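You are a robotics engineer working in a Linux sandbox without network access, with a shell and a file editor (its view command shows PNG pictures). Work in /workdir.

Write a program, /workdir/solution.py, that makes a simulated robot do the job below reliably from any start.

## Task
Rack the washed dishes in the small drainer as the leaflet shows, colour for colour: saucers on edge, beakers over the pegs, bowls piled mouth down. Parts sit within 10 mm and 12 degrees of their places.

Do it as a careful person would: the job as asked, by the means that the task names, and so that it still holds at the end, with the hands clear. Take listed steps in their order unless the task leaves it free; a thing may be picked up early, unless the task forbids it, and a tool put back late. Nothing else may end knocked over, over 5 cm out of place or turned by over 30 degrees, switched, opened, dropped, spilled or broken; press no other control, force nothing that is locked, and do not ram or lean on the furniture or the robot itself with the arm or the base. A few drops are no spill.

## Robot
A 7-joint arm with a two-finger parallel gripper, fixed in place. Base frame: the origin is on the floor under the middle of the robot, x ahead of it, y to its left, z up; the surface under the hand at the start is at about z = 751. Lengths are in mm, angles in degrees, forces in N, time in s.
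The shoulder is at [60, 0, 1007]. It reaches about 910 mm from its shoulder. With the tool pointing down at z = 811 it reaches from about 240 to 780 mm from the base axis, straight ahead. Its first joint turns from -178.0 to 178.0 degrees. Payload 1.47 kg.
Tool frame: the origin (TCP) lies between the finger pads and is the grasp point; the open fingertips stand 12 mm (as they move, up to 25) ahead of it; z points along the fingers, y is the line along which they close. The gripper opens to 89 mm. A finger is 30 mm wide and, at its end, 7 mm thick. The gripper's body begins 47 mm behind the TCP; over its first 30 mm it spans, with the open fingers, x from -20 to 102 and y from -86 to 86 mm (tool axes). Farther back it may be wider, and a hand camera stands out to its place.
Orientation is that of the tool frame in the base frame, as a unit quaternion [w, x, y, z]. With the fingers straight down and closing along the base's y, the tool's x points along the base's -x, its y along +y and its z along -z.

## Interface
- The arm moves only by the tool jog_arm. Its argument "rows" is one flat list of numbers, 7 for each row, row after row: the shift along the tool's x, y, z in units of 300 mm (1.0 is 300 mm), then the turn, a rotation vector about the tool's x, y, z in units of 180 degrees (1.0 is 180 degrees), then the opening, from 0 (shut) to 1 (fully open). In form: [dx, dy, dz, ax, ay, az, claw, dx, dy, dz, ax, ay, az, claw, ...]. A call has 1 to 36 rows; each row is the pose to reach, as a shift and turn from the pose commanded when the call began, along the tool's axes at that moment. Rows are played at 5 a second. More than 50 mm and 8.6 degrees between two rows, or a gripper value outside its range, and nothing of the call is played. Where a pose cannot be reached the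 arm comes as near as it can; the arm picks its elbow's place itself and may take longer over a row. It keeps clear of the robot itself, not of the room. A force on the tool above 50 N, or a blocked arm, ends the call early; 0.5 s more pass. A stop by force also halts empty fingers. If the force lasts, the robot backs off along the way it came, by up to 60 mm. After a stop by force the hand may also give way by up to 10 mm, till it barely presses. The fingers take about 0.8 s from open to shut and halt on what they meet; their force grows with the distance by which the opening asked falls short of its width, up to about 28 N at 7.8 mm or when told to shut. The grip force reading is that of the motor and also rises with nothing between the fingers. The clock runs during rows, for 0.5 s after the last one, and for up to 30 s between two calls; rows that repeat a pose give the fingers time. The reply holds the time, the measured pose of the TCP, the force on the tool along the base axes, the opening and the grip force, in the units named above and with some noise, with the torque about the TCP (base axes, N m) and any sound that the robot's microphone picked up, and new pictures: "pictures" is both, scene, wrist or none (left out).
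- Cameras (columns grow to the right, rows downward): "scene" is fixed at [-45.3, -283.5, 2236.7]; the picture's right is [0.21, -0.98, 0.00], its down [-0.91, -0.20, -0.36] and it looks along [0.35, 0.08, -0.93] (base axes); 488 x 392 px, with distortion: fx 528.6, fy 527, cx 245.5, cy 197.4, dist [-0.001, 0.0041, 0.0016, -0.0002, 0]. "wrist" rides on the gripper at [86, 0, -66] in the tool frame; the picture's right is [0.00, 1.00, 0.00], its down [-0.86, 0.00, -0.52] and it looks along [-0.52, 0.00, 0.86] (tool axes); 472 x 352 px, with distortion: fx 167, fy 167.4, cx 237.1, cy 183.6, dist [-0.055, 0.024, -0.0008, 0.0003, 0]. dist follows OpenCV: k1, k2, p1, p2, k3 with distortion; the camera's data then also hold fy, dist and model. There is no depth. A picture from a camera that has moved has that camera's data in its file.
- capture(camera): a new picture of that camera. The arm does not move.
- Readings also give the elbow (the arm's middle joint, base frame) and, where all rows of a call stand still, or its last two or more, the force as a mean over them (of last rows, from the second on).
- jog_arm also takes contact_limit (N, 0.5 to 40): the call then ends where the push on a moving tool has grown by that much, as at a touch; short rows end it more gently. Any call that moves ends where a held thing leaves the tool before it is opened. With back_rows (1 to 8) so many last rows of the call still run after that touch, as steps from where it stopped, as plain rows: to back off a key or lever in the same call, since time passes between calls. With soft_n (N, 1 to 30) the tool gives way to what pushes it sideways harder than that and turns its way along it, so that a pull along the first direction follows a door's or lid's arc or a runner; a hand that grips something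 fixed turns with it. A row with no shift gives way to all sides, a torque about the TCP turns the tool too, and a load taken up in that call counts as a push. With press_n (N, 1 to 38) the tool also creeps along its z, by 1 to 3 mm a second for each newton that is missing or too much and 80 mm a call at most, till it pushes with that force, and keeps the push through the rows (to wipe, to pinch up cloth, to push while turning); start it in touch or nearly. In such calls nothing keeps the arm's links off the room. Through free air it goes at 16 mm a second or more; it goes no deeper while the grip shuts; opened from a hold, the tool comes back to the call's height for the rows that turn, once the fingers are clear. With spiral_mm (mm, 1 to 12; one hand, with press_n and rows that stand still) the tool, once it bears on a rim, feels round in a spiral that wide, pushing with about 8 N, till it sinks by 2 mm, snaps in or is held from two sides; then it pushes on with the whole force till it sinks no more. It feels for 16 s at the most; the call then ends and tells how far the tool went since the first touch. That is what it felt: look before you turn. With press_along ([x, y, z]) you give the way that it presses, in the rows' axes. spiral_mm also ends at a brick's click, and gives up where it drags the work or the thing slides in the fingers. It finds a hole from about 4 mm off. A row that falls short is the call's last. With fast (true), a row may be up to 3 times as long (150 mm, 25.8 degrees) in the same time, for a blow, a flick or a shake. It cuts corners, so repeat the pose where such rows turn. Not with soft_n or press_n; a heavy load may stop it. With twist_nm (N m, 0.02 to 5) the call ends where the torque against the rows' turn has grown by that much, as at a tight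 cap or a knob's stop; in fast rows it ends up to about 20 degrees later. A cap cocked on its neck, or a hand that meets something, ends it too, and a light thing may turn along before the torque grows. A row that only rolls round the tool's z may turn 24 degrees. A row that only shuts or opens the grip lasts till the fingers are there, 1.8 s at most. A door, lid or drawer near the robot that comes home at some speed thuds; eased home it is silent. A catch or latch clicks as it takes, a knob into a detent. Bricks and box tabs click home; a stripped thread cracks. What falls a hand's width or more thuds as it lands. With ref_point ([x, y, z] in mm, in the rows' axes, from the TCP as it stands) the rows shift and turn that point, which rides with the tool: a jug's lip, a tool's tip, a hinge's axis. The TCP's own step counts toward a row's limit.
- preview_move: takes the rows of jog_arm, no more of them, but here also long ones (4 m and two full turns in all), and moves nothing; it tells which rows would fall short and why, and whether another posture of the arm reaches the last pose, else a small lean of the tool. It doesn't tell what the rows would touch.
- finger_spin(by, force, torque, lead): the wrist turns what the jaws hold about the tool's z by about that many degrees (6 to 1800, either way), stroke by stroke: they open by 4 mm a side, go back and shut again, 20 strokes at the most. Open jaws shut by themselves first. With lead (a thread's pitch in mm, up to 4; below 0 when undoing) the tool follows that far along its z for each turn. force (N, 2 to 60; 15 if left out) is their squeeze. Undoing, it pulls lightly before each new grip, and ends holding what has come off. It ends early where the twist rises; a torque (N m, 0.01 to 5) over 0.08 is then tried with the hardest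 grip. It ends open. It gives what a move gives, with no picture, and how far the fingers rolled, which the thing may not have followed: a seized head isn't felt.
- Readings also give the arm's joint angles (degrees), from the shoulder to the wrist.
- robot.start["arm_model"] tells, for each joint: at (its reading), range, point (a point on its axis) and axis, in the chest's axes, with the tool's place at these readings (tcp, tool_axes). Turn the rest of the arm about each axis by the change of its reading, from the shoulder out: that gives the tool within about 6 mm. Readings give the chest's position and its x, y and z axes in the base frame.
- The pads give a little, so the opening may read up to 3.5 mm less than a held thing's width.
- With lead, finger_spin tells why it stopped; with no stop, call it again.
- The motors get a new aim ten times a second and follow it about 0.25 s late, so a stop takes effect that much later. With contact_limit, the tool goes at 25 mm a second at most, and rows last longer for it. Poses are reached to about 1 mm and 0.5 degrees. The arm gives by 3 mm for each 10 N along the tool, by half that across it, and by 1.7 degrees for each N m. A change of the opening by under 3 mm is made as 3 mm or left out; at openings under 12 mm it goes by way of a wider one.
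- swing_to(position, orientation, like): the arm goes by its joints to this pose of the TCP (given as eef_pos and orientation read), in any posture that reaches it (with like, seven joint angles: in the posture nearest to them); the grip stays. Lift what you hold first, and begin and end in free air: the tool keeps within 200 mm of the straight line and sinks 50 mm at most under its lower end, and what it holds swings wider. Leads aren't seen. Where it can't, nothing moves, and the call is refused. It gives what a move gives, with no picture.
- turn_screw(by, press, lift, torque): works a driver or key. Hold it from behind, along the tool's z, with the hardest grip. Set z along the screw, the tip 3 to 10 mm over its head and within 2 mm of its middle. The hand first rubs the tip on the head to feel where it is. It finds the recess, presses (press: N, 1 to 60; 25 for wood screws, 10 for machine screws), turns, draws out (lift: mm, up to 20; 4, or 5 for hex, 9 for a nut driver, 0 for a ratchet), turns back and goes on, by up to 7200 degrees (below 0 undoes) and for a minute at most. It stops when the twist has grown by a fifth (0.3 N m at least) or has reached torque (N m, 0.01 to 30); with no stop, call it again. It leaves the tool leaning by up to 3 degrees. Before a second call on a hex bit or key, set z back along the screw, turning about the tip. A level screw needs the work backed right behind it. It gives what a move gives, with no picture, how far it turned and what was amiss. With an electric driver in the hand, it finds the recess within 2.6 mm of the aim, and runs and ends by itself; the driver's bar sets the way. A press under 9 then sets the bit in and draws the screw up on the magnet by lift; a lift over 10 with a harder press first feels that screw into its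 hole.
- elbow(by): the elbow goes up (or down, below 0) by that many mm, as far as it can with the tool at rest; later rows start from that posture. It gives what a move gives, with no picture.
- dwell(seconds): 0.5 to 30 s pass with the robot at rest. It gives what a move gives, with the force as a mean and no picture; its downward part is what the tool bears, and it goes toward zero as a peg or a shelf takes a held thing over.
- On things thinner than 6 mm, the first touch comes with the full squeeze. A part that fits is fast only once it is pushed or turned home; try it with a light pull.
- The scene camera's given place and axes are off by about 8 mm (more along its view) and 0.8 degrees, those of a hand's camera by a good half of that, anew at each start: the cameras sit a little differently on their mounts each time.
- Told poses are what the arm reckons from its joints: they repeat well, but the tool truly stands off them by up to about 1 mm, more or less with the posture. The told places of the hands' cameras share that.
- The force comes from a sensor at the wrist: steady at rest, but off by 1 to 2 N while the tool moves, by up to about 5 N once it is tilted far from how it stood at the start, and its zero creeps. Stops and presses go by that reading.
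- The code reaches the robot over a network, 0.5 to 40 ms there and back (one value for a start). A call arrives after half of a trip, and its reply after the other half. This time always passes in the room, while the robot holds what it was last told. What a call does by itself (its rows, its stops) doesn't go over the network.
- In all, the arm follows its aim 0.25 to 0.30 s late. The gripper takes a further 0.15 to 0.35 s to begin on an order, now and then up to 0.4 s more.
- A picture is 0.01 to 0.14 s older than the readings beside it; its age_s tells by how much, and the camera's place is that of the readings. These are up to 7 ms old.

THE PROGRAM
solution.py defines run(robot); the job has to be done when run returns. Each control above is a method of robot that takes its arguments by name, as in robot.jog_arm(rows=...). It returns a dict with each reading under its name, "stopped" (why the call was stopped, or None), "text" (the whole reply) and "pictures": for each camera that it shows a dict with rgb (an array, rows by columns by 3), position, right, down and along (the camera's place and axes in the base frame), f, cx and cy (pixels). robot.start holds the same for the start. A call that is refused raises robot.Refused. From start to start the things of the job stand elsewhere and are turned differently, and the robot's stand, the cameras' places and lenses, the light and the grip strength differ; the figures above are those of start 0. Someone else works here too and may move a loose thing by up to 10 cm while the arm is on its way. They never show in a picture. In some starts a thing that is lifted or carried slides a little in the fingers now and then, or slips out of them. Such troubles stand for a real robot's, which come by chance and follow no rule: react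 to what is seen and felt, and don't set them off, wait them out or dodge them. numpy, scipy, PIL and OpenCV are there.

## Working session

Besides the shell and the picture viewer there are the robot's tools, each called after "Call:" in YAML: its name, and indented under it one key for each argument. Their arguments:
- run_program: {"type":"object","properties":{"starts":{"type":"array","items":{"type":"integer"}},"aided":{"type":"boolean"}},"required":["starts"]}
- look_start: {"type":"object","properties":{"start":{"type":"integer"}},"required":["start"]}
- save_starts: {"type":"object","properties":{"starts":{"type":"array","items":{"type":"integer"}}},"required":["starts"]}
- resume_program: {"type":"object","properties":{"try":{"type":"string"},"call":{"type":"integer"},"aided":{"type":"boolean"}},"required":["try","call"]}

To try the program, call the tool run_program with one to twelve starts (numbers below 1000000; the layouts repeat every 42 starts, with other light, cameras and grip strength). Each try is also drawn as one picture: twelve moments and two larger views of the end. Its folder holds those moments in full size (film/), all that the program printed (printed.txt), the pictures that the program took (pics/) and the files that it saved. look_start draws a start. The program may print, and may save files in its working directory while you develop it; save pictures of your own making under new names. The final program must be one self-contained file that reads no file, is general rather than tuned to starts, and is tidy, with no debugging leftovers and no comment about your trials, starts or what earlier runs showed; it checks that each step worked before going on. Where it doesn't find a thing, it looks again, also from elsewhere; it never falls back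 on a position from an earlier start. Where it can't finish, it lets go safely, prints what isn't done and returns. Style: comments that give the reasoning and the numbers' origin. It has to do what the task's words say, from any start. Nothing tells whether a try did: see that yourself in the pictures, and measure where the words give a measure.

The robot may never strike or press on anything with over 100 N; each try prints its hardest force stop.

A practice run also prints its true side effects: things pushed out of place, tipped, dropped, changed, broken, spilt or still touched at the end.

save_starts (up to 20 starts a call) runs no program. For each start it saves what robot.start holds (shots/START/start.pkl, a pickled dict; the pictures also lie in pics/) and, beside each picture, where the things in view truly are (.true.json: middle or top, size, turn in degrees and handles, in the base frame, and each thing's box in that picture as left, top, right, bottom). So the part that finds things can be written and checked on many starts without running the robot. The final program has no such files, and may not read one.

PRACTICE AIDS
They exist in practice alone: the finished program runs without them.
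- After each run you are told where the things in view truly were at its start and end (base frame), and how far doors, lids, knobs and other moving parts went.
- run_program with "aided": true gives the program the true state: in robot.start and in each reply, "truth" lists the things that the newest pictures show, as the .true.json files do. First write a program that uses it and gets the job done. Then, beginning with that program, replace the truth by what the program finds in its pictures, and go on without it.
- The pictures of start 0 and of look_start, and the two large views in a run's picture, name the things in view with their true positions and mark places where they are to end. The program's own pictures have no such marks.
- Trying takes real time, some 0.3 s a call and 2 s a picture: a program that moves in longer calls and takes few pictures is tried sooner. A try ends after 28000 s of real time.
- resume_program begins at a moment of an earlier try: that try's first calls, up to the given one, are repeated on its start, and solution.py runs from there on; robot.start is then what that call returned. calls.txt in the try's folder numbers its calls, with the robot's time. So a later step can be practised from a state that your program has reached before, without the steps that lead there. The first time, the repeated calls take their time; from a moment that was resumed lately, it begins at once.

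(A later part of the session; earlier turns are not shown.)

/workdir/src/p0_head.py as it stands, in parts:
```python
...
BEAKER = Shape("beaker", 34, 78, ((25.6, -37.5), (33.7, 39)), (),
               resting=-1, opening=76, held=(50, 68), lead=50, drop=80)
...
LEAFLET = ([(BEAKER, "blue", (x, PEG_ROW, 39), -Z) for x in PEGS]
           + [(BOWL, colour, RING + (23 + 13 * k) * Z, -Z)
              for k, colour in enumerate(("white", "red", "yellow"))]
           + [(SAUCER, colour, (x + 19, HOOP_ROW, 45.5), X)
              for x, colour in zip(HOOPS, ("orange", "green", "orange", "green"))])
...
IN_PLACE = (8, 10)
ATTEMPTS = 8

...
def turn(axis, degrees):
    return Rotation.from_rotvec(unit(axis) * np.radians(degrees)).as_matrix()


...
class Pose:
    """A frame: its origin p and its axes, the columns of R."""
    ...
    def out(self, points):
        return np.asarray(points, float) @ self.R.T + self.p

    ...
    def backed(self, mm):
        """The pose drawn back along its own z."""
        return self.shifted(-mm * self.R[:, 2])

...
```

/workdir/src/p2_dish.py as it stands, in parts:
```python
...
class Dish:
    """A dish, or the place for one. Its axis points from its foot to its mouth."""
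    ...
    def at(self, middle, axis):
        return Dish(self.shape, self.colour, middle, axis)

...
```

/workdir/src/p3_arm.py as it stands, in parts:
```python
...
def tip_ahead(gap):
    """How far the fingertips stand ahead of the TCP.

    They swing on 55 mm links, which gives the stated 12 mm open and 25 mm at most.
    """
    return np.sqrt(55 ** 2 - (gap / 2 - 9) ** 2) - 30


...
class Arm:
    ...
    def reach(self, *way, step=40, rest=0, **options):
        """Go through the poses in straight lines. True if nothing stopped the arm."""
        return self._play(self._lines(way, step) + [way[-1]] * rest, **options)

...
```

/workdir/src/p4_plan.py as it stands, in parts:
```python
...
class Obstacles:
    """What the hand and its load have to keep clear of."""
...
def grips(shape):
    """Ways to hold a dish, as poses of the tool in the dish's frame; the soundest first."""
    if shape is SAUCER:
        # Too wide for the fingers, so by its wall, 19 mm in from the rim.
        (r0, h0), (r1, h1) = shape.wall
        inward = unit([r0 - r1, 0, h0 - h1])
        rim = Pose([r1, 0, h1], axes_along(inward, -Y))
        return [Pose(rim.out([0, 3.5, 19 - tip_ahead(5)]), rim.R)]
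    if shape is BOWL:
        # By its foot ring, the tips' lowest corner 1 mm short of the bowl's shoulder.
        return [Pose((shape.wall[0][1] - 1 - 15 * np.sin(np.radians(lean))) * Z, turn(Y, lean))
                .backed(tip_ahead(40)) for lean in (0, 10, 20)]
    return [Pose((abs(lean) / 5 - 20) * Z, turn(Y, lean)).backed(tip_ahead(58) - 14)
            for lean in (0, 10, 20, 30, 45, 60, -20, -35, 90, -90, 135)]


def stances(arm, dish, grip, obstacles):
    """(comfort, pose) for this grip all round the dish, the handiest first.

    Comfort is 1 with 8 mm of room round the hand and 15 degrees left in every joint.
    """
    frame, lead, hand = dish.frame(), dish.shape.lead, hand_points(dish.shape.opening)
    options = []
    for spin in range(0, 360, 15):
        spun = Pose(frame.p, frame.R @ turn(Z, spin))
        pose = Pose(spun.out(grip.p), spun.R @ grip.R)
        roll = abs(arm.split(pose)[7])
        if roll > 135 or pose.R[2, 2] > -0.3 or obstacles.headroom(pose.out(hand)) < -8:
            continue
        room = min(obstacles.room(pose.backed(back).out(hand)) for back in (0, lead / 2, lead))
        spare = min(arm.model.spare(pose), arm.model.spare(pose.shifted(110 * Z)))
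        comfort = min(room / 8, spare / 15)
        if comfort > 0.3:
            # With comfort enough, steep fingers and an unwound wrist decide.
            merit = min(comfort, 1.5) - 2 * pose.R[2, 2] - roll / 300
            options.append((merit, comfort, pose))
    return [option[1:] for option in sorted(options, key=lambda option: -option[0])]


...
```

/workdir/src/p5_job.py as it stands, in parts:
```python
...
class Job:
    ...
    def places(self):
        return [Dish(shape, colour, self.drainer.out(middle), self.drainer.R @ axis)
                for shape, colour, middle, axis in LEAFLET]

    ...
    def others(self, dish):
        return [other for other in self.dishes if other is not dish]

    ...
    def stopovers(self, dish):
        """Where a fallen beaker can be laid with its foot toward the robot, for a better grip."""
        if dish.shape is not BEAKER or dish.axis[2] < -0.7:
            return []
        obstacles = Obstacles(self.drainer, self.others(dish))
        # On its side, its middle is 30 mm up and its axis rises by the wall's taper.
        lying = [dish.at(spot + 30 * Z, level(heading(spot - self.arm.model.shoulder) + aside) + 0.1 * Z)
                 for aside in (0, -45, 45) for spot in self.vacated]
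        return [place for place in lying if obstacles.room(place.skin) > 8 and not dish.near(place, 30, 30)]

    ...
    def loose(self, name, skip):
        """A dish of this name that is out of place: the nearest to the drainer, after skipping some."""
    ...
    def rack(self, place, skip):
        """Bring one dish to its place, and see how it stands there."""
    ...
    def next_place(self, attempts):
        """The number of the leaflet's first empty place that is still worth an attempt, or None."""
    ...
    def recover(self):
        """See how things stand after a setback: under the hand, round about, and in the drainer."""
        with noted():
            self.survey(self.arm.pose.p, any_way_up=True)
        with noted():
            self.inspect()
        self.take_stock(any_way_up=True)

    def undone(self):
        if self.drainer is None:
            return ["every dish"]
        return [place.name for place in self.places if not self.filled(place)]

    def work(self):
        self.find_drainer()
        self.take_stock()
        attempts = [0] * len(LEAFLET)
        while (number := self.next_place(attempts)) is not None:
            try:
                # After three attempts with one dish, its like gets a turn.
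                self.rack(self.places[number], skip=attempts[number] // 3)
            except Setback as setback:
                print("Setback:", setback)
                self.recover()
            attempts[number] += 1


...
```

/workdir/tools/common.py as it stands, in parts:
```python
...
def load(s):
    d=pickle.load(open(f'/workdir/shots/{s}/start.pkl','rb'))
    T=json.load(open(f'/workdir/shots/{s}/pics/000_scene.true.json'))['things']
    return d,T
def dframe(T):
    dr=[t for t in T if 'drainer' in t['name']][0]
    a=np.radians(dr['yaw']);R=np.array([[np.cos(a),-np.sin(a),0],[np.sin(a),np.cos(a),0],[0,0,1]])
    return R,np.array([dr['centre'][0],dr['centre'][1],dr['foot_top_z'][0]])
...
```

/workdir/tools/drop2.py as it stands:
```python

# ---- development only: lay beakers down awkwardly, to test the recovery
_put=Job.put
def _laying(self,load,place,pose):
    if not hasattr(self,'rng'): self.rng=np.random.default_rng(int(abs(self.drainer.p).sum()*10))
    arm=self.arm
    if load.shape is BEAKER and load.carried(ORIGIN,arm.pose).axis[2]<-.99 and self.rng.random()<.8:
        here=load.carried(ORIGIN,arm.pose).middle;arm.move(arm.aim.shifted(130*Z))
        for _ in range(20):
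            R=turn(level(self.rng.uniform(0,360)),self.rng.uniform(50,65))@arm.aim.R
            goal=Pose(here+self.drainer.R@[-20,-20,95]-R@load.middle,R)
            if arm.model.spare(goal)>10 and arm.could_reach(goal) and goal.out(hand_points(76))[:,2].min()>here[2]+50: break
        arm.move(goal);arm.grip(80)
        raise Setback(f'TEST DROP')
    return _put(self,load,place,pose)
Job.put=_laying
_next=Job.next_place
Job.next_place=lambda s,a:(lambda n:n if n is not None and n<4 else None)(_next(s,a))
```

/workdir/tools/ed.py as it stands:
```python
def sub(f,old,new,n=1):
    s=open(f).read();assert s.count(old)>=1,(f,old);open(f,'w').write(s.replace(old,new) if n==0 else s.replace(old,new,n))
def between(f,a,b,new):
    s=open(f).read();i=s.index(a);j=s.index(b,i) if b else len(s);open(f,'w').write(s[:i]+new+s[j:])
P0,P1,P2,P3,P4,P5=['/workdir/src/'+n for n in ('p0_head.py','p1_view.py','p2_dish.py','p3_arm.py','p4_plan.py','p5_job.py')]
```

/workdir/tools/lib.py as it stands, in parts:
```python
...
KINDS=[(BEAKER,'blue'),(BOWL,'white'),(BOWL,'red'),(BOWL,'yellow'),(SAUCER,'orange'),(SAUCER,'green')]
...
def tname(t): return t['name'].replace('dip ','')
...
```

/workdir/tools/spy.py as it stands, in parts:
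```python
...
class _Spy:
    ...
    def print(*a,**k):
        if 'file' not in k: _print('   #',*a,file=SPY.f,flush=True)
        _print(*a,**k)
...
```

Call:
run_program:
  starts: [29,46,47,48]
  aided: true

```text
start 29: the program ran to its end; ended at 876 s after 594 calls; force stops 0; side effects: none; picture: runs/021_start29/film.png
truly, at the start (base frame, mm): small steel drainer middle [401.0, 4.0, 797.0], turned -83.0 degrees; orange saucer middle [315.0, 397.0, 769.0], turned -83.0 degrees; green saucer middle [332.0, 258.0, 769.0], turned -43.0 degrees; orange saucer middle [479.0, 275.0, 769.0], turned -3.0 degrees; green saucer middle [462.0, 414.0, 769.0], turned 37.0 degrees; blue beaker middle [571.0, -234.0, 796.0], turned -85.0 degrees; blue beaker middle [579.0, -322.0, 796.0], turned -60.0 degrees; blue beaker middle [586.0, -410.0, 796.0], turned -35.0 degrees; blue beaker middle [486.0, -418.0, 796.0], turned -10.0 degrees; white dip bowl middle [464.0, -271.0, 780.0], turned -85.0 degrees; red dip bowl middle [357.0, -268.0, 780.0], turned -85.0 degrees; yellow dip bowl middle [374.0, -401.0, 780.0], turned -85.0 degrees; grey tray middle [397.0, 336.0, 759.0], turned -83.0 degrees
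truly, at the end (base frame, mm): 
Setback: TEST DROP
Setback: the blue beaker isn't where it was
Setback: TEST DROP
Setback: the hand can't get at the blue beaker as it lies
Setback: TEST DROP
Setback: TEST DROP
Setback: the hand can't get at the blue beaker as it lies
Setback: the hand can't get at the blue beaker as it lies
Setback: the hand can't get at the blue beaker as it lies
Setback: the hand can't get at the blue beaker as it lies
Setback: the hand can't get at the blue beaker as it lies
Setback: the hand can't get at the blue beaker as it lies
Setback: the hand can't get at the blue beaker as it lies
Setback: the hand can't get at the blue beaker as it lies
Not racked: blue beaker, blue beaker, blue beaker, white bowl, red bowl, yellow bowl, orange saucer, green saucer, orange saucer, green saucer.

start 46: the program ran to its end; ended at 783 s after 562 calls; force stops 0; side effects: none; picture: runs/021_start46/film.png
truly, at the start (base frame, mm): small steel drainer middle [392.0, 79.0, 798.0], turned -76.0 degrees; orange saucer middle [260.0, 459.0, 770.0], turned -76.0 degrees; green saucer middle [293.0, 323.0, 770.0], turned -36.0 degrees; orange saucer middle [437.0, 358.0, 770.0], turned 4.0 degrees; green saucer middle [404.0, 494.0, 770.0], turned 44.0 degrees; blue beaker middle [589.0, -135.0, 797.0], turned -78.0 degrees; blue beaker middle [607.0, -221.0, 797.0], turned -53.0 degrees; blue beaker middle [625.0, -307.0, 797.0], turned -28.0 degrees; blue beaker middle [528.0, -328.0, 797.0], turned -3.0 degrees; white dip bowl middle [487.0, -185.0, 781.0], turned -78.0 degrees; red dip bowl middle [381.0, -195.0, 781.0], turned -78.0 degrees; yellow dip bowl middle [415.0, -325.0, 781.0], turned -78.0 degrees; grey tray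 middle [348.0, 408.0, 760.0], turned -76.0 degrees; drainer leaflet middle [744.0, 526.0, 879.0], turned -76.0 degrees
truly, at the end (base frame, mm): small steel drainer middle [392.0, 79.0, 798.0], turned -76.0 degrees; orange saucer middle [260.0, 459.0, 770.0], turned -76.0 degrees; green saucer middle [293.0, 323.0, 770.0], turned -36.0 degrees; orange saucer middle [437.0, 358.0, 770.0], turned 4.0 degrees; green saucer middle [404.0, 494.0, 770.0], turned 44.0 degrees; blue beaker middle [525.0, -127.0, 788.0], turned -95.0 degrees; blue beaker middle [415.0, 218.0, 817.0], turned -8.0 degrees; blue beaker middle [533.0, -239.0, 787.0], turned 119.0 degrees; blue beaker middle [531.0, -328.0, 787.0], turned 5.0 degrees; white dip bowl middle [487.0, -187.0, 781.0], turned -78.0 degrees; red dip bowl middle [381.0, -196.0, 781.0], turned -78.0 degrees; yellow dip bowl middle [415.0, -326.0, 781.0], turned -78.0 degrees; grey tray middle [348.0, 408.0, 760.0], turned -76.0 degrees
Setback: TEST DROP
Setback: the fingers met something on their way to the blue beaker
Setback: the hand can't get at the blue beaker as it lies
Setback: the fingers met something on their way to the blue beaker
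Setback: the hand can't get at the blue beaker as it lies
Setback: the hand can't get at the blue beaker as it lies
Setback: TEST DROP
Setback: TEST DROP
Setback: the hand can't get at the blue beaker as it lies
Setback: the camera can't be brought to where it has to look
Setback: the fingers met something on their way to the blue beaker
Setback: the hand can't get at the blue beaker as it lies
Setback: the hand can't get at the blue beaker as it lies
Setback: the hand can't get at the blue beaker as it lies
Setback: the hand can't get at the blue beaker as it lies
Setback: the hand can't get at the blue beaker as it lies
Setback: the fingers met something on their way to the blue beaker
Setback: the fingers met something on their way to the blue beaker
Setback: the hand can't get at the blue beaker as it lies
Setback: the hand can't get at the blue beaker as it lies
Setback: the hand can't get at the blue beaker as it lies
Setback: the hand can't get at the blue beaker as it lies
Setback: the hand can't get at the blue beaker as it lies
Setback: the hand can't get at the blue beaker as it lies
Not racked: blue beaker, blue beaker, blue beaker, white bowl, red bowl, yellow bowl, orange saucer, green saucer, orange saucer, green saucer.

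start 47: the program ran to its end; ended at 914 s after 642 calls; force stops 0; side effects: none; picture: runs/021_start47/film.png
truly, at the start (base frame, mm): small steel drainer middle [398.0, 311.0, 799.0], turned -42.0 degrees; orange saucer middle [76.0, 552.0, 771.0], turned -42.0 degrees; green saucer middle [180.0, 458.0, 771.0], turned -2.0 degrees; orange saucer middle [279.0, 567.0, 771.0], turned 38.0 degrees; green saucer middle [176.0, 661.0, 771.0], turned 78.0 degrees; blue beaker middle [697.0, 241.0, 798.0], turned -46.0 degrees; blue beaker middle [758.0, 177.0, 798.0], turned -21.0 degrees; blue beaker middle [819.0, 113.0, 798.0], turned 4.0 degrees; blue beaker middle [746.0, 45.0, 798.0], turned 29.0 degrees; white dip bowl middle [637.0, 145.0, 782.0], turned -46.0 degrees; red dip bowl middle [552.0, 81.0, 782.0], turned -46.0 degrees; yellow dip bowl middle [649.0, -12.0, 782.0], turned -46.0 degrees; grey tray middle [178.0, 560.0, 761.0], turned -42.0 degrees
truly, at the end (base frame, mm): small steel drainer middle [398.0, 311.0, 799.0], turned -42.0 degrees; orange saucer middle [76.0, 552.0, 771.0], turned -42.0 degrees; green saucer middle [180.0, 458.0, 771.0], turned -2.0 degrees; orange saucer middle [279.0, 567.0, 771.0], turned 38.0 degrees; green saucer middle [176.0, 661.0, 771.0], turned 78.0 degrees; blue beaker middle [645.0, 209.0, 788.0], turned -80.0 degrees; blue beaker middle [759.0, 175.0, 788.0], turned -75.0 degrees; blue beaker middle [718.0, 22.0, 788.0], turned 6.0 degrees; blue beaker middle [340.0, 440.0, 818.0], turned 83.0 degrees; white dip bowl middle [635.0, 145.0, 782.0], turned -46.0 degrees; red dip bowl middle [552.0, 81.0, 782.0], turned -46.0 degrees; yellow dip bowl middle [649.0, -12.0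, 782.0], turned -46.0 degrees; grey tray middle [178.0, 560.0, 761.0], turned -42.0 degrees
Setback: TEST DROP
Setback: the hand can't get at the blue beaker as it lies
Setback: the hand can't get at the blue beaker as it lies
Setback: TEST DROP
Setback: the hand can't get at the blue beaker as it lies
Setback: the hand can't get at the blue beaker as it lies
Setback: TEST DROP
Setback: the hand can't get at the blue beaker as it lies
Setback: the hand can't get at the blue beaker as it lies
Setback: the hand can't get at the blue beaker as it lies
Setback: TEST DROP
Setback: the hand can't get at the blue beaker as it lies
Setback: the hand can't get at the blue beaker as it lies
Setback: the hand can't get at the blue beaker as it lies
Setback: the hand can't get at the blue beaker as it lies
Setback: the hand can't get at the blue beaker as it lies
Setback: the hand can't get at the blue beaker as it lies
Setback: the hand can't get at the blue beaker as it lies
Setback: the hand can't get at the blue beaker as it lies
Setback: the hand can't get at the blue beaker as it lies
Setback: the hand can't get at the blue beaker as it lies
Setback: the hand can't get at the blue beaker as it lies
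Not racked: blue beaker, blue beaker, blue beaker, white bowl, red bowl, yellow bowl, orange saucer, green saucer, orange saucer, green saucer.

start 48: the program ran to its end; ended at 3085 s after 1766 calls; force stops 0; side effects: none; picture: runs/021_start48/film.png
truly, at the start (base frame, mm): small steel drainer middle [384.0, 356.0, 804.0], turned -53.0 degrees; orange saucer middle [111.0, 651.0, 776.0], turned -53.0 degrees; green saucer middle [195.0, 539.0, 776.0], turned -13.0 degrees; orange saucer middle [313.0, 629.0, 776.0], turned 27.0 degrees; green saucer middle [229.0, 740.0, 776.0], turned 67.0 degrees; blue beaker middle [653.0, 250.0, 803.0], turned -53.0 degrees; blue beaker middle [706.0, 180.0, 803.0], turned -28.0 degrees; blue beaker middle [759.0, 110.0, 803.0], turned -3.0 degrees; blue beaker middle [680.0, 49.0, 803.0], turned 22.0 degrees; white dip bowl middle [582.0, 161.0, 787.0], turned -53.0 degrees; red dip bowl middle [490.0, 107.0, 787.0], turned -53.0 degrees; yellow dip bowl middle [576.0, 3.0, 787.0], turned -53.0 degrees; cream tray middle [618.0, 113.0, 766.0], turned -53.0 degrees
truly, at the end (base frame, mm): small steel drainer middle [384.0, 356.0, 804.0], turned -53.0 degrees; orange saucer middle [111.0, 651.0, 776.0], turned -53.0 degrees; green saucer middle [195.0, 539.0, 776.0], turned -13.0 degrees; orange saucer middle [313.0, 629.0, 776.0], turned 27.0 degrees; green saucer middle [229.0, 740.0, 776.0], turned 67.0 degrees; blue beaker middle [862.0, 279.0, 790.0], turned -157.0 degrees; blue beaker middle [747.0, 241.0, 797.0], turned -76.0 degrees; blue beaker middle [348.0, 492.0, 823.0], turned -108.0 degrees; blue beaker middle [644.0, 198.0, 803.0], turned 27.0 degrees; white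 dip bowl middle [576.0, 166.0, 787.0], turned -52.0 degrees; red dip bowl middle [486.0, 110.0, 787.0], turned -52.0 degrees; yellow dip bowl middle [574.0, 8.0, 787.0], turned -51.0 degrees; fork middle [-50.0, 893.0, 771.0], turned -45.0 degrees; sponge middle [52.0, 908.0, 776.0]; fork middle [-103.0, 865.0, 771.0], turned -58.0 degrees; grey tray middle [212.0, 640.0, 766.0], turned -53.0 degrees
Setback: TEST DROP
Setback: TEST DROP
Setback: TEST DROP
Setback: TEST DROP
Setback: TEST DROP
Setback: TEST DROP
Setback: TEST DROP
Setback: stopped in row 19: the held thing left the tool; the commanded pose is now the measured one
Setback: the hand can't get at the blue beaker as it lies
Setback: the hand can't get at the blue beaker as it lies
Setback: the hand can't get at the blue beaker as it lies
Setback: the hand can't get at the blue beaker as it lies
Setback: the hand can't get at the blue beaker as it lies
Setback: the hand can't get at the blue beaker as it lies
Setback: the hand can't get at the blue beaker as it lies
Setback: the hand can't get at the blue beaker as it lies
Setback: the hand can't get at the blue beaker as it lies
Setback: the hand can't get at the blue beaker as it lies
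Setback: the hand can't get at the blue beaker as it lies
Setback: the hand can't get at the blue beaker as it lies
Setback: the hand can't get at the blue beaker as it lies
Setback: the hand can't get at the blue beaker as it lies
Setback: the hand can't get at the blue beaker as it lies
Setback: the hand can't get at the blue beaker as it lies
Setback: the hand can't get at the blue beaker as it lies
Setback: the hand can't get at the blue beaker as it lies
Setback: the hand can't get at the blue beaker as it lies
Setback: the hand can't get at the blue beaker as it lies
Setback: the hand can't get at the blue beaker as it lies
Setback: the hand can't get at the blue beaker as it lies
Setback: the hand can't get at the blue beaker as it lies
Not racked: blue beaker, blue beaker, blue beaker, white bowl, red bowl, yellow bowl, orange saucer, green saucer, orange saucer, green saucer.
```

```bash
cd /workdir/tools && python rep.py 021 | grep -v "TEST" | cut -c1-120 | head -90
```

```text
021_start46 1/0 86/0 172/0 110/95 208/0 178/0 312/0 217/90 174/90 269/90 247/90 | elbow 1101 swings 4 noway 0 t 782.7
     48 . found blue beaker ([230.5, 81.5, 10.9], [0.3, 0.95, 0.09]) 0.94
     63 # Setback: the fingers met something on their way to the blue beaker
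     78 # Setback: the hand can't get at the blue beaker as it lies
     121 # Setback: the fingers met something on their way to the blue beaker
     136 # Setback: the hand can't get at the blue beaker as it lies
     151 # Setback: the hand can't get at the blue beaker as it lies
     181 . found blue beaker ([461.4, 77.4, 15.2], [-0.51, -0.86, 0.01]) 0.95
     206 . found blue beaker ([338.5, 62.2, 9.5], [-0.26, 0.96, 0.11]) 0.96
     216 # Setback: the hand can't get at the blue beaker as it lies
     281 # Setback: the camera can't be brought to where it has to look
     301 # Setback: the fingers met something on their way to the blue beaker
     316 # Setback: the hand can't get at the blue beaker as it lies
     331 # Setback: the hand can't get at the blue beaker as it lies
     346 # Setback: the hand can't get at the blue beaker as it lies
     361 # Setback: the hand can't get at the blue beaker as it lies
     376 # Setback: the hand can't get at the blue beaker as it lies
     396 # Setback: the fingers met something on their way to the blue beaker
     416 # Setback: the fingers met something on their way to the blue beaker
     431 # Setback: the hand can't get at the blue beaker as it lies
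     446 # Setback: the hand can't get at the blue beaker as it lies
     461 # Setback: the hand can't get at the blue beaker as it lies
     476 # Setback: the hand can't get at the blue beaker as it lies
     491 # Setback: the hand can't get at the blue beaker as it lies
     506 # Setback: the hand can't get at the blue beaker as it lies
     530 . touch [ 0.3 -0.3  3.2] [-0.1, 0.0, 0.5]
021_start29 ? ? ? ? ? ? ? ? ? ? ? | elbow 1103 swings 6 noway 0 t 876.3
     47 . found blue beaker ([240.1, 99.8, 17.3], [-0.01, 0.01, -1.0]) 0.99
     83 # Setback: the blue beaker isn't where it was
     88 . found blue beaker ([315.1, 129.5, 18.9], [-0.0, 0.0, -1.0]) 1.0
     113 . found blue beaker ([368.2, 35.8, 10.2], [0.1, 0.99, 0.14]) 0.94
     123 # Setback: the hand can't get at the blue beaker as it lies
     153 . found blue beaker ([344.7, 38.4, 10.1], [0.0, 1.0, -0.01]) 0.95
     196 . found blue beaker ([732.5, -135.7, 2.8], [0.09, -0.99, 0.12]) 0.94
     216 . found blue beaker ([341.0, 150.3, 11.4], [0.9, 0.42, 0.13]) 0.99
     318 # Setback: the hand can't get at the blue beaker as it lies
     333 # Setback: the hand can't get at the blue beaker as it lies
     371 # Setback: the hand can't get at the blue beaker as it lies
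     386 # Setback: the hand can't get at the blue beaker as it lies
     470 # Setback: the hand can't get at the blue beaker as it lies
     485 # Setback: the hand can't get at the blue beaker as it lies
     523 # Setback: the hand can't get at the blue beaker as it lies
     538 # Setback: the hand can't get at the blue beaker as it lies
021_start47 1/0 86/0 172/0 131/96 217/0 182/0 316/0 215/90 173/90 267/90 246/90 | elbow 1016 swings 17 noway 0 t 914.4
     47 . found blue beaker ([250.6, 92.0, 9.7], [0.63, 0.77, 0.12]) 0.98
     57 # Setback: the hand can't get at the blue beaker as it lies
     72 # Setback: the hand can't get at the blue beaker as it lies
     104 . found blue beaker ([388.1, 73.0, 10.1], [0.46, 0.89, 0.05]) 0.93
     115 # Setback: the hand can't get at the blue beaker as it lies
     130 # Setback: the hand can't get at the blue beaker as it lies
     160 . found blue beaker ([461.4, -18.6, 24.2], [0.18, -0.02, -0.98]) 0.95
     160 . found blue beaker ([352.6, 87.4, 10.9], [0.3, 0.95, 0.08]) 0.97
     194 # Setback: the hand can't get at the blue beaker as it lies
     209 # Setback: the hand can't get at the blue beaker as it lies
     224 # Setback: the hand can't get at the blue beaker as it lies
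     249 . in hand [0.2 0.  0.2] [0.  0.4 0.3] 0.82 0.47
     296 . in hand [ 0.3 -0.3 -0.1] [0.  0.4 0.2] 0.83 0.45
     326 . found blue beaker ([432.1, -1.3, 8.2], [1.0, -0.02, 0.0]) 0.78
     336 # Setback: the hand can't get at the blue beaker as it lies
     351 # Setback: the hand can't get at the blue beaker as it lies
     367 # Setback: the hand can't get at the blue beaker as it lies
     382 # Setback: the hand can't get at the blue beaker as it lies
     469 # Setback: the hand can't get at the blue beaker as it lies
     484 # Setback: the hand can't get at the blue beaker as it lies
     499 # Setback: the hand can't get at the blue beaker as it lies
     515 # Setback: the hand can't get at the blue beaker as it lies
     530 # Setback: the hand can't get at the blue beaker as it lies
     603 . in hand [-0.3  0.1  0.2] [-0.   1.   0.1] 0.82 0.54
     616 # Setback: the hand can't get at the blue beaker as it lies
     632 # Setback: the hand can't get at the blue beaker as it lies
021_start48 2/0 87/0 173/0 165/180 199/0 169/0 304/0 217/90 175/90 269/90 248/90 | elbow 1102 swings 50 noway 0 t 3084.9
     45 . found blue beaker ([246.7, 131.4, 18.3], [-0.0, -0.0, -1.0]) 0.99
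     95 . found blue beaker ([352.7, 279.3, 6.9], [0.95, 0.28, 0.1]) 0.84
     115 . found blue beaker ([317.6, 218.2, 12.0], [-0.14, -0.88, 0.45]) 1.0
     185 . found blue beaker ([390.0, 27.2, 18.3], [-0.01, -0.0, -1.0]) 1.0
     254 . found blue beaker ([383.7, 30.9, 17.7], [-0.0, -0.0, -1.0]) 1.0
     325 . found blue beaker ([339.9, 98.5, 10.2], [-0.32, -0.94, 0.1]) 1.0
     393 . found blue beaker ([444.1, 103.1, 9.3], [-0.05, 1.0, 0.07]) 0.85
     474 # Setback: stopped in row 19: the held thing left the tool; the commanded pose is now the measured one
     479 . found blue beaker ([281.7, 110.9, 18.7], [0.05, 0.03, 1.0]) 0.86
     504 . track blue beaker ([282.7, 110.7, 18.7], [0.02, 0.02, 1.0]) 0.83 0.56
     531 # Setback: the hand can't get at the blue beaker as it lies
     561 . track blue beaker ([283.3, 111.2, 18.9], [0.0, -0.01, 1.0]) 0.46 0.5
     561 . track blue beaker ([283.3, 111.2, 18.9], [0.0, -0.01, 1.0]) 0.46 0.5
     577 . found blue beaker ([282.2, 110.6, 18.5], [0.01, 0.02, 1.0]) 0.84
     589 # Setback: the hand can't get at the blue beaker as it lies
     619 . track blue beaker ([283.4, 110.7, 18.4], [0.0, 0.01, 1.0]) 0.64 0.49
     619 . track blue beaker ([283.4, 110.7, 18.4], [0.0, 0.01, 1.0]) 0.64 0.49
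     619 . found blue beaker ([277.5, 105.5, 44.6], [-0.35, -0.52, -0.78]) 0.72
     646 # Setback: the hand can't get at the blue beaker as it lies
```

```bash
cd /workdir/tools && cat > t11.py <<'E'
import sys,lib
from lib import *
class Rb:
    Refused=Exception
    def preview_move(s,rows): return {'text':'ok'}
def setup(s):
    d,T=load(s);r=Rb();r.start=d;job=Job(r);R,t=dframe(T);job.drainer=Pose(t+24*Z,R)
    job.dishes=[Dish(sh,c,t['centre'],sh.resting*Z) for sh,c in KINDS for t in T if tname(t)==f'{c} {sh.name}']
    return job
if __name__=='__main__':
  for s,m,a in ((4,[230.5, 81.5, 10.9], [0.3, 0.95, 0.09]),(29,[368.2, 35.8, 10.2], [0.1, 0.99, 0.14]),(5,[250.6, 92.0, 9.7], [0.63, 0.77, 0.12]),(29,[438.2, 242.8, 6.9], [0.59, -0.8, 0.11]),(6,[281.7, 110.9, 18.7], [0.05, 0.03, 1.0])):
    job=setup(s);D=job.drainer;b=job.loose('blue beaker',0);job.vacated=[b.middle-39*Z];d=b.at(D.out(m),D.R@a);job.dishes=[o for o in job.others(b) if np.linalg.norm(o.middle-d.middle)>60]+[d]
    ob=Obstacles(D,job.others(d));st=job.stopovers(d)
    print(s,'takes',[len(stances(job.arm,d,g,ob)) for g in grips(BEAKER)],'puts',[sum(len(stances(job.arm,p,g,ob)) for p in job.places[:4]) for g in grips(BEAKER)],'stop',len(st),[sum(len(stances(job.arm,p,g,ob)) for p in st[:4]) for g in grips(BEAKER)])
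E
python t11.py; grep -A12 "^59 " ../runs/021_start46/trace.txt | head -6 | cut -c1-170
```

```text
4 takes [0, 0, 0, 0, 0, 0, 0, 0, 0, 1, 0] puts [72, 72, 72, 71, 72, 24, 72, 57, 0, 0, 0] stop 3 [0, 0, 0, 0, 0, 0, 0, 1, 3, 8, 0]
29 takes [0, 0, 0, 0, 0, 0, 0, 0, 0, 0, 0] puts [72, 72, 72, 72, 72, 22, 72, 65, 0, 0, 0] stop 3 [0, 0, 0, 0, 0, 0, 0, 1, 3, 9, 0]
5 takes [0, 0, 0, 0, 0, 0, 0, 0, 0, 0, 0] puts [72, 72, 72, 72, 71, 29, 72, 56, 0, 0, 0] stop 3 [0, 0, 0, 0, 0, 0, 0, 1, 1, 5, 0]
29 takes [0, 0, 0, 0, 0, 0, 0, 0, 2, 0, 0] puts [72, 72, 72, 72, 72, 22, 72, 65, 0, 0, 0] stop 3 [0, 0, 0, 0, 0, 0, 0, 1, 3, 9, 0]
6 takes [0, 0, 0, 0, 0, 0, 0, 0, 0, 0, 0] puts [72, 72, 72, 72, 70, 18, 72, 55, 0, 0, 0] stop 2 [0, 0, 0, 0, 0, 0, 0, 0, 0, 4, 0]
59 preview_move every row is in reach
60 jog_a 13 t 97.9 [520.0, -95.6, 838.1] F [0.3, 0.8, -0.4] gap 76.5 0.0 J [-11, 11, 10, 129, -47, 46, 39] 
61 capture wrist
   . hover [ 0.2  0.1 -0. ] 1.0 0.99
62 jog_a 3 t 100.9 [523.1, -117.8, 800.2] F [-0.3, 0.7, 0.9] gap 76.5 0.2 J [-12, 16, 7, 128, -52, 41, 43] stopped in row 3: TOUCH
63 jog_a 4 t 102.2 [520.3, -95.7, 837.2] F [0.4, 0.2, -0.5] gap 76.5 0.0 J [-10, 11, 9, 129, -47, 46, 39] 
```

```bash
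cd /workdir && python - <<'E'
import sys;sys.path.insert(0,'/workdir/tools')
from ed import *
between(P4,'    return [Pose((abs(lean) / 5 - 20)','\n\ndef stances','''    # A beaker round its foot end, the tips 14 mm past its axis; leaning adds reach.
    holds = [(lean, abs(lean) / 5 - 20) for lean in (0, 10, 20, 30, 45, 60, -20, -35)]
    # One that has fallen over, also across its middle or from its mouth.
    holds += [*product((90, -90, 70, -110, 110), (0, -20, 15)), (-135, 10)]
    return [Pose(along * Z, turn(Y, lean)).backed(tip_ahead(58) - 14) for lean, along in holds]
''')
sub(P5,'for aside in (0, -45, 45) for spot in self.vacated]','for aside in (0, -40, 40, -80, 80) for spot in self.vacated[-3:]]')
between(P5,'        attempts = [0] * len(LEAFLET)','\n\ndef run','''        attempts, fewest_left = [0] * len(LEAFLET), len(LEAFLET)
        while (number := self.next_place(attempts)) is not None:
            try:
                # After two attempts with one dish, its like gets a turn.
                self.rack(self.places[number], skip=attempts[number] // 2)
            except Setback as setback:
                print("Setback:", setback)
                self.recover()
            attempts[number] += 1
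            if len(self.undone()) < fewest_left:
                # One dish fewer may have freed another that was hemmed in.
                fewest_left = len(self.undone())
                attempts = [min(count, ATTEMPTS - 2) for count in attempts]
''')
sub(P0,'ATTEMPTS = 8','ATTEMPTS = 6')
E
cd tools; time python t11.py
```

```text
4 takes [0, 0, 0, 0, 0, 0, 0, 0, 0, 0, 0, 1, 0, 4, 0, 0, 0, 1, 0, 3, 0, 0, 0, 1] puts [72, 72, 72, 71, 72, 24, 72, 57, 0, 0, 0, 0, 0, 0, 9, 35, 5, 0, 0, 0, 0, 0, 0, 0] stop 5 [0, 0, 0, 0, 0, 3, 0, 3, 5, 5, 4, 11, 12, 10, 5, 5, 5, 4, 5, 6, 5, 5, 4, 2]
29 takes [0, 0, 0, 0, 0, 0, 0, 0, 0, 0, 0, 0, 0, 0, 0, 0, 0, 0, 0, 0, 0, 0, 0, 0] puts [72, 72, 72, 72, 72, 22, 72, 65, 0, 0, 0, 0, 0, 0, 11, 34, 6, 0, 0, 0, 0, 0, 0, 0] stop 5 [0, 0, 0, 0, 0, 3, 0, 3, 5, 5, 4, 12, 11, 11, 5, 5, 5, 4, 4, 3, 5, 5, 2, 1]
5 takes [0, 0, 0, 0, 0, 0, 0, 0, 0, 0, 0, 0, 0, 1, 0, 0, 0, 0, 0, 0, 0, 0, 0, 0] puts [72, 72, 72, 72, 71, 29, 72, 56, 0, 0, 0, 0, 0, 0, 13, 32, 8, 0, 0, 0, 0, 0, 0, 0] stop 4 [0, 0, 0, 0, 0, 2, 0, 2, 4, 4, 3, 10, 12, 12, 3, 3, 3, 5, 5, 7, 5, 6, 4, 1]
29 takes [0, 0, 0, 0, 0, 0, 0, 0, 2, 2, 1, 0, 0, 0, 0, 0, 1, 0, 0, 0, 1, 1, 1, 0] puts [72, 72, 72, 72, 72, 22, 72, 65, 0, 0, 0, 0, 0, 0, 11, 34, 6, 0, 0, 0, 0, 0, 0, 0] stop 5 [0, 0, 0, 0, 0, 3, 0, 3, 5, 5, 4, 12, 11, 11, 5, 5, 5, 4, 4, 3, 5, 5, 2, 1]
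6 takes [0, 0, 0, 0, 0, 0, 0, 0, 0, 0, 0, 0, 0, 0, 0, 0, 0, 0, 0, 3, 0, 0, 0, 3] puts [72, 72, 72, 72, 70, 18, 72, 55, 0, 0, 0, 0, 0, 0, 10, 33, 5, 0, 0, 0, 0, 0, 0, 0] stop 4 [0, 0, 0, 0, 0, 3, 0, 3, 3, 4, 3, 9, 9, 11, 3, 3, 3, 6, 7, 5, 5, 5, 5, 2]
real	0m21.737s
user	0m21.887s
sys	0m0.040s
```

```bash
cd /workdir && python - <<'E'
import sys;sys.path.insert(0,'/workdir/tools')
from ed import *
f='tools/drop2.py'
sub(f,"and self.rng.random()<.8:","and len(self.vacated) in (1,3):")
sub(f,"n<4","n<7")
E
cat src/p*.py tools/drop2.py tools/spy.py > solution.py; rm -rf runs/021* runs/016*
```

```text
(no output)
```

Call:
run_program:
  starts: [29,46,47]
  aided: true

```text
start 29: the program ran to its end; ended at 665 s after 464 calls; force stops 0; side effects: none; picture: runs/022_start29/film.png
truly, at the start (base frame, mm): small steel drainer middle [401.0, 4.0, 797.0], turned -83.0 degrees; orange saucer middle [315.0, 397.0, 769.0], turned -83.0 degrees; green saucer middle [332.0, 258.0, 769.0], turned -43.0 degrees; orange saucer middle [479.0, 275.0, 769.0], turned -3.0 degrees; green saucer middle [462.0, 414.0, 769.0], turned 37.0 degrees; blue beaker middle [571.0, -234.0, 796.0], turned -85.0 degrees; blue beaker middle [579.0, -322.0, 796.0], turned -60.0 degrees; blue beaker middle [586.0, -410.0, 796.0], turned -35.0 degrees; blue beaker middle [486.0, -418.0, 796.0], turned -10.0 degrees; white dip bowl middle [464.0, -271.0, 780.0], turned -85.0 degrees; red dip bowl middle [357.0, -268.0, 780.0], turned -85.0 degrees; yellow dip bowl middle [374.0, -401.0, 780.0], turned -85.0 degrees; grey tray middle [397.0, 336.0, 759.0], turned -83.0 degrees
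truly, at the end (base frame, mm): small steel drainer middle [401.0, 4.0, 797.0], turned -83.0 degrees; orange saucer middle [315.0, 397.0, 769.0], turned -83.0 degrees; green saucer middle [332.0, 258.0, 769.0], turned -43.0 degrees; orange saucer middle [479.0, 275.0, 769.0], turned -3.0 degrees; green saucer middle [462.0, 414.0, 769.0], turned 37.0 degrees; blue beaker middle [441.0, 139.0, 816.0], turned -38.0 degrees; blue beaker middle [470.0, -117.0, 816.0], turned 29.0 degrees; blue beaker middle [461.0, -32.0, 816.0], turned -20.0 degrees; blue beaker middle [451.0, 52.0, 816.0], turned 80.0 degrees; white dip bowl middle [357.0, -94.0, 800.0], turned -70.0 degrees; red dip bowl middle [357.0, -93.0, 813.0], turned -56.0 degrees; yellow dip bowl middle [358.0, -93.0, 826.0], turned -52.0 degrees; grey tray middle [397.0, 336.0, 759.0], turned -83.0 degrees
Setback: TEST DROP
Setback: TEST DROP
Setback: the yellow bowl isn't where it was
Not racked: orange saucer, green saucer, orange saucer, green saucer.

start 46: the program ran to its end; ended at 849 s after 590 calls; force stops 0; side effects: none; picture: runs/022_start46/film.png
truly, at the start (base frame, mm): small steel drainer middle [392.0, 79.0, 798.0], turned -76.0 degrees; orange saucer middle [260.0, 459.0, 770.0], turned -76.0 degrees; green saucer middle [293.0, 323.0, 770.0], turned -36.0 degrees; orange saucer middle [437.0, 358.0, 770.0], turned 4.0 degrees; green saucer middle [404.0, 494.0, 770.0], turned 44.0 degrees; blue beaker middle [589.0, -135.0, 797.0], turned -78.0 degrees; blue beaker middle [607.0, -221.0, 797.0], turned -53.0 degrees; blue beaker middle [625.0, -307.0, 797.0], turned -28.0 degrees; blue beaker middle [528.0, -328.0, 797.0], turned -3.0 degrees;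 white dip bowl middle [487.0, -185.0, 781.0], turned -78.0 degrees; red dip bowl middle [381.0, -195.0, 781.0], turned -78.0 degrees; yellow dip bowl middle [415.0, -325.0, 781.0], turned -78.0 degrees; grey tray middle [348.0, 408.0, 760.0], turned -76.0 degrees; drainer leaflet middle [744.0, 526.0, 879.0], turned -76.0 degrees
truly, at the end (base frame, mm): small steel drainer middle [392.0, 79.0, 798.0], turned -76.0 degrees; orange saucer middle [260.0, 459.0, 770.0], turned -76.0 degrees; green saucer middle [293.0, 323.0, 770.0], turned -36.0 degrees; orange saucer middle [437.0, 358.0, 770.0], turned 4.0 degrees; green saucer middle [404.0, 494.0, 770.0], turned 44.0 degrees; blue beaker middle [476.0, -32.0, 817.0], turned -109.0 degrees; blue beaker middle [416.0, 218.0, 817.0], turned 22.0 degrees; blue beaker middle [436.0, 134.0, 817.0], turned 62.0 degrees; blue beaker middle [455.0, 51.0, 817.0], turned 66.0 degrees; white dip bowl middle [360.0, -22.0, 801.0], turned -48.0 degrees; red dip bowl middle [360.0, -22.0, 814.0], turned -64.0 degrees; yellow dip bowl middle [360.0, -22.0, 827.0], turned -47.0 degrees; grey tray middle [348.0, 408.0, 760.0], turned -76.0 degrees
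Setback: TEST DROP
Setback: the fingers met something on their way to the blue beaker
Setback: TEST DROP
Setback: the fingers met something on their way to the blue beaker
Setback: the fingers met something on their way to the blue beaker
Setback: the hand can't get at the blue beaker as it lies
Not racked: orange saucer, green saucer, orange saucer, green saucer.

start 47: the program ran to its end; ended at 731 s after 497 calls; force stops 0; side effects: none; picture: runs/022_start47/film.png
truly, at the start (base frame, mm): small steel drainer middle [398.0, 311.0, 799.0], turned -42.0 degrees; orange saucer middle [76.0, 552.0, 771.0], turned -42.0 degrees; green saucer middle [180.0, 458.0, 771.0], turned -2.0 degrees; orange saucer middle [279.0, 567.0, 771.0], turned 38.0 degrees; green saucer middle [176.0, 661.0, 771.0], turned 78.0 degrees; blue beaker middle [697.0, 241.0, 798.0], turned -46.0 degrees; blue beaker middle [758.0, 177.0, 798.0], turned -21.0 degrees; blue beaker middle [819.0, 113.0, 798.0], turned 4.0 degrees; blue beaker middle [746.0, 45.0, 798.0], turned 29.0 degrees; white dip bowl middle [637.0, 145.0, 782.0], turned -46.0 degrees; red dip bowl middle [552.0, 81.0, 782.0], turned -46.0 degrees; yellow dip bowl middle [649.0, -12.0, 782.0], turned -46.0 degrees; grey tray middle [178.0, 560.0, 761.0], turned -42.0 degrees
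truly, at the end (base frame, mm): small steel drainer middle [398.0, 311.0, 799.0], turned -42.0 degrees; orange saucer middle [76.0, 552.0, 771.0], turned -42.0 degrees; green saucer middle [180.0, 458.0, 771.0], turned -2.0 degrees; orange saucer middle [279.0, 567.0, 771.0], turned 38.0 degrees; green saucer middle [176.0, 661.0, 771.0], turned 78.0 degrees; blue beaker middle [530.0, 265.0, 818.0], turned -23.0 degrees; blue beaker middle [341.0, 440.0, 818.0], turned 24.0 degrees; blue beaker middle [467.0, 323.0, 818.0], turned 79.0 degrees; blue beaker middle [404.0, 382.0, 818.0], turned 42.0 degrees; white dip bowl middle [428.0, 210.0, 802.0], turned -31.0 degrees; red dip bowl middle [429.0, 210.0, 815.0], turned -15.0 degrees; yellow dip bowl middle [427.0, 211.0, 828.0], turned -18.0 degrees; grey tray middle [178.0, 560.0, 761.0], turned -42.0 degrees
Setback: TEST DROP
Setback: the fingers met something on their way to the blue beaker
Setback: the fingers met something on their way to the blue beaker
Setback: the hand can't get at the blue beaker as it lies
Setback: TEST DROP
Setback: the fingers met something on their way to the blue beaker
Setback: stopped in row 6: the held thing left the tool; the commanded pose is now the measured one
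Setback: the blue beaker doesn't go down into its place
Not racked: orange saucer, green saucer, orange saucer, green saucer.
```

```bash
cd /workdir/tools && python rep.py 022 | grep -v "TEST\|get at" | cut -c1-120 | head -50
```

```text
022_start29 0/0 1/0 0/0 1/0 1/0 1/0 1/0 217/90 175/90 268/90 248/90 | elbow 1147 swings 4 noway 0 t 665.2
     47 . found blue beaker ([247.8, 118.8, 19.2], [0.0, -0.01, -1.0]) 0.99
     95 . found blue beaker ([248.3, 114.4, 9.6], [0.92, 0.38, 0.12]) 0.99
     431 # Setback: the yellow bowl isn't where it was
     436 . found yellow bowl ([388.6, -15.8, 5.1], [-0.0, 0.01, -1.0]) 0.97
022_start47 1/0 1/0 1/0 1/0 1/0 1/0 2/0 215/90 173/90 267/90 246/90 | elbow 1091 swings 9 noway 0 t 730.8
     47 . found blue beaker ([244.8, 93.1, 10.3], [0.47, 0.88, 0.06]) 0.85
     62 # Setback: the fingers met something on their way to the blue beaker
     84 . in hand [ 0.1 -0.1 -1. ] [0.1 0.2 0. ] 0.68 0.45
     87 . in hand [ 0.2 -0.3 -2.9] [0.1 1.1 0. ] 0.67 0.52
     105 # Setback: the fingers met something on their way to the blue beaker
     151 . found blue beaker ([412.0, 28.8, 18.5], [-0.01, 0.01, -1.0]) 1.0
     189 # Setback: the fingers met something on their way to the blue beaker
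     211 # Setback: stopped in row 6: the held thing left the tool; the commanded pose is now the measured one
     216 . found blue beaker ([249.2, 142.1, 10.5], [0.47, 0.88, 0.08]) 0.97
     261 . in hand [0.1 0.2 0.5] [-0.   0.2  0. ] 0.83 0.53
     328 . in hand [-0.   0.3  1.5] [ 0.  -0.6  0.1] 0.81 0.21
     330 . touch [-0.  -0.5 26.6] [0.0, 0.2, -0.6]
     331 . in hand [-0.   0.3  1.4] [ 0.  -0.4  0.1] 0.81 0.21
     333 . in hand [-0.3  0.3  1.5] [ 0.  -0.6  0.1] 0.82 0.2
     335 . touch [ 0.5  0.1 25.7] [0.0, 0.4, -0.8]
     336 . in hand [-0.3  0.2  1.6] [ 0.  -0.5  0.1] 0.81 0.21
     338 . in hand [-0.3  0.4  1.5] [ 0.  -0.5  0.1] 0.82 0.2
     340 . touch [-0.   0.1 24.2] [0.3, 0.3, -0.8]
     341 . in hand [0.1 0.4 1.8] [ 0.  -0.6  0.1] 0.81 0.22
     347 # Setback: the blue beaker doesn't go down into its place
     352 . found blue beaker ([431.1, 65.6, 10.6], [0.61, 0.79, 0.08]) 1.0
     373 . in hand [-0.2  0.   0. ] [ 0.   0.9 -0.1] 0.85 0.52
     443 . in hand [-0.2  0.4  0. ] [-0.4  1.   0.3] 0.79 0.5
022_start46 0/0 1/0 1/0 1/0 1/0 1/0 1/0 217/90 174/90 268/90 247/90 | elbow 1121 swings 4 noway 0 t 849.5
     48 . found blue beaker ([226.8, 77.8, 10.9], [0.2, 0.98, 0.09]) 0.98
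     132 # Setback: the fingers met something on their way to the blue beaker
     162 . found blue beaker ([346.9, 19.6, 9.9], [0.38, 0.92, -0.02]) 0.81
     246 # Setback: the fingers met something on their way to the blue beaker
     312 # Setback: the fingers met something on their way to the blue beaker
```

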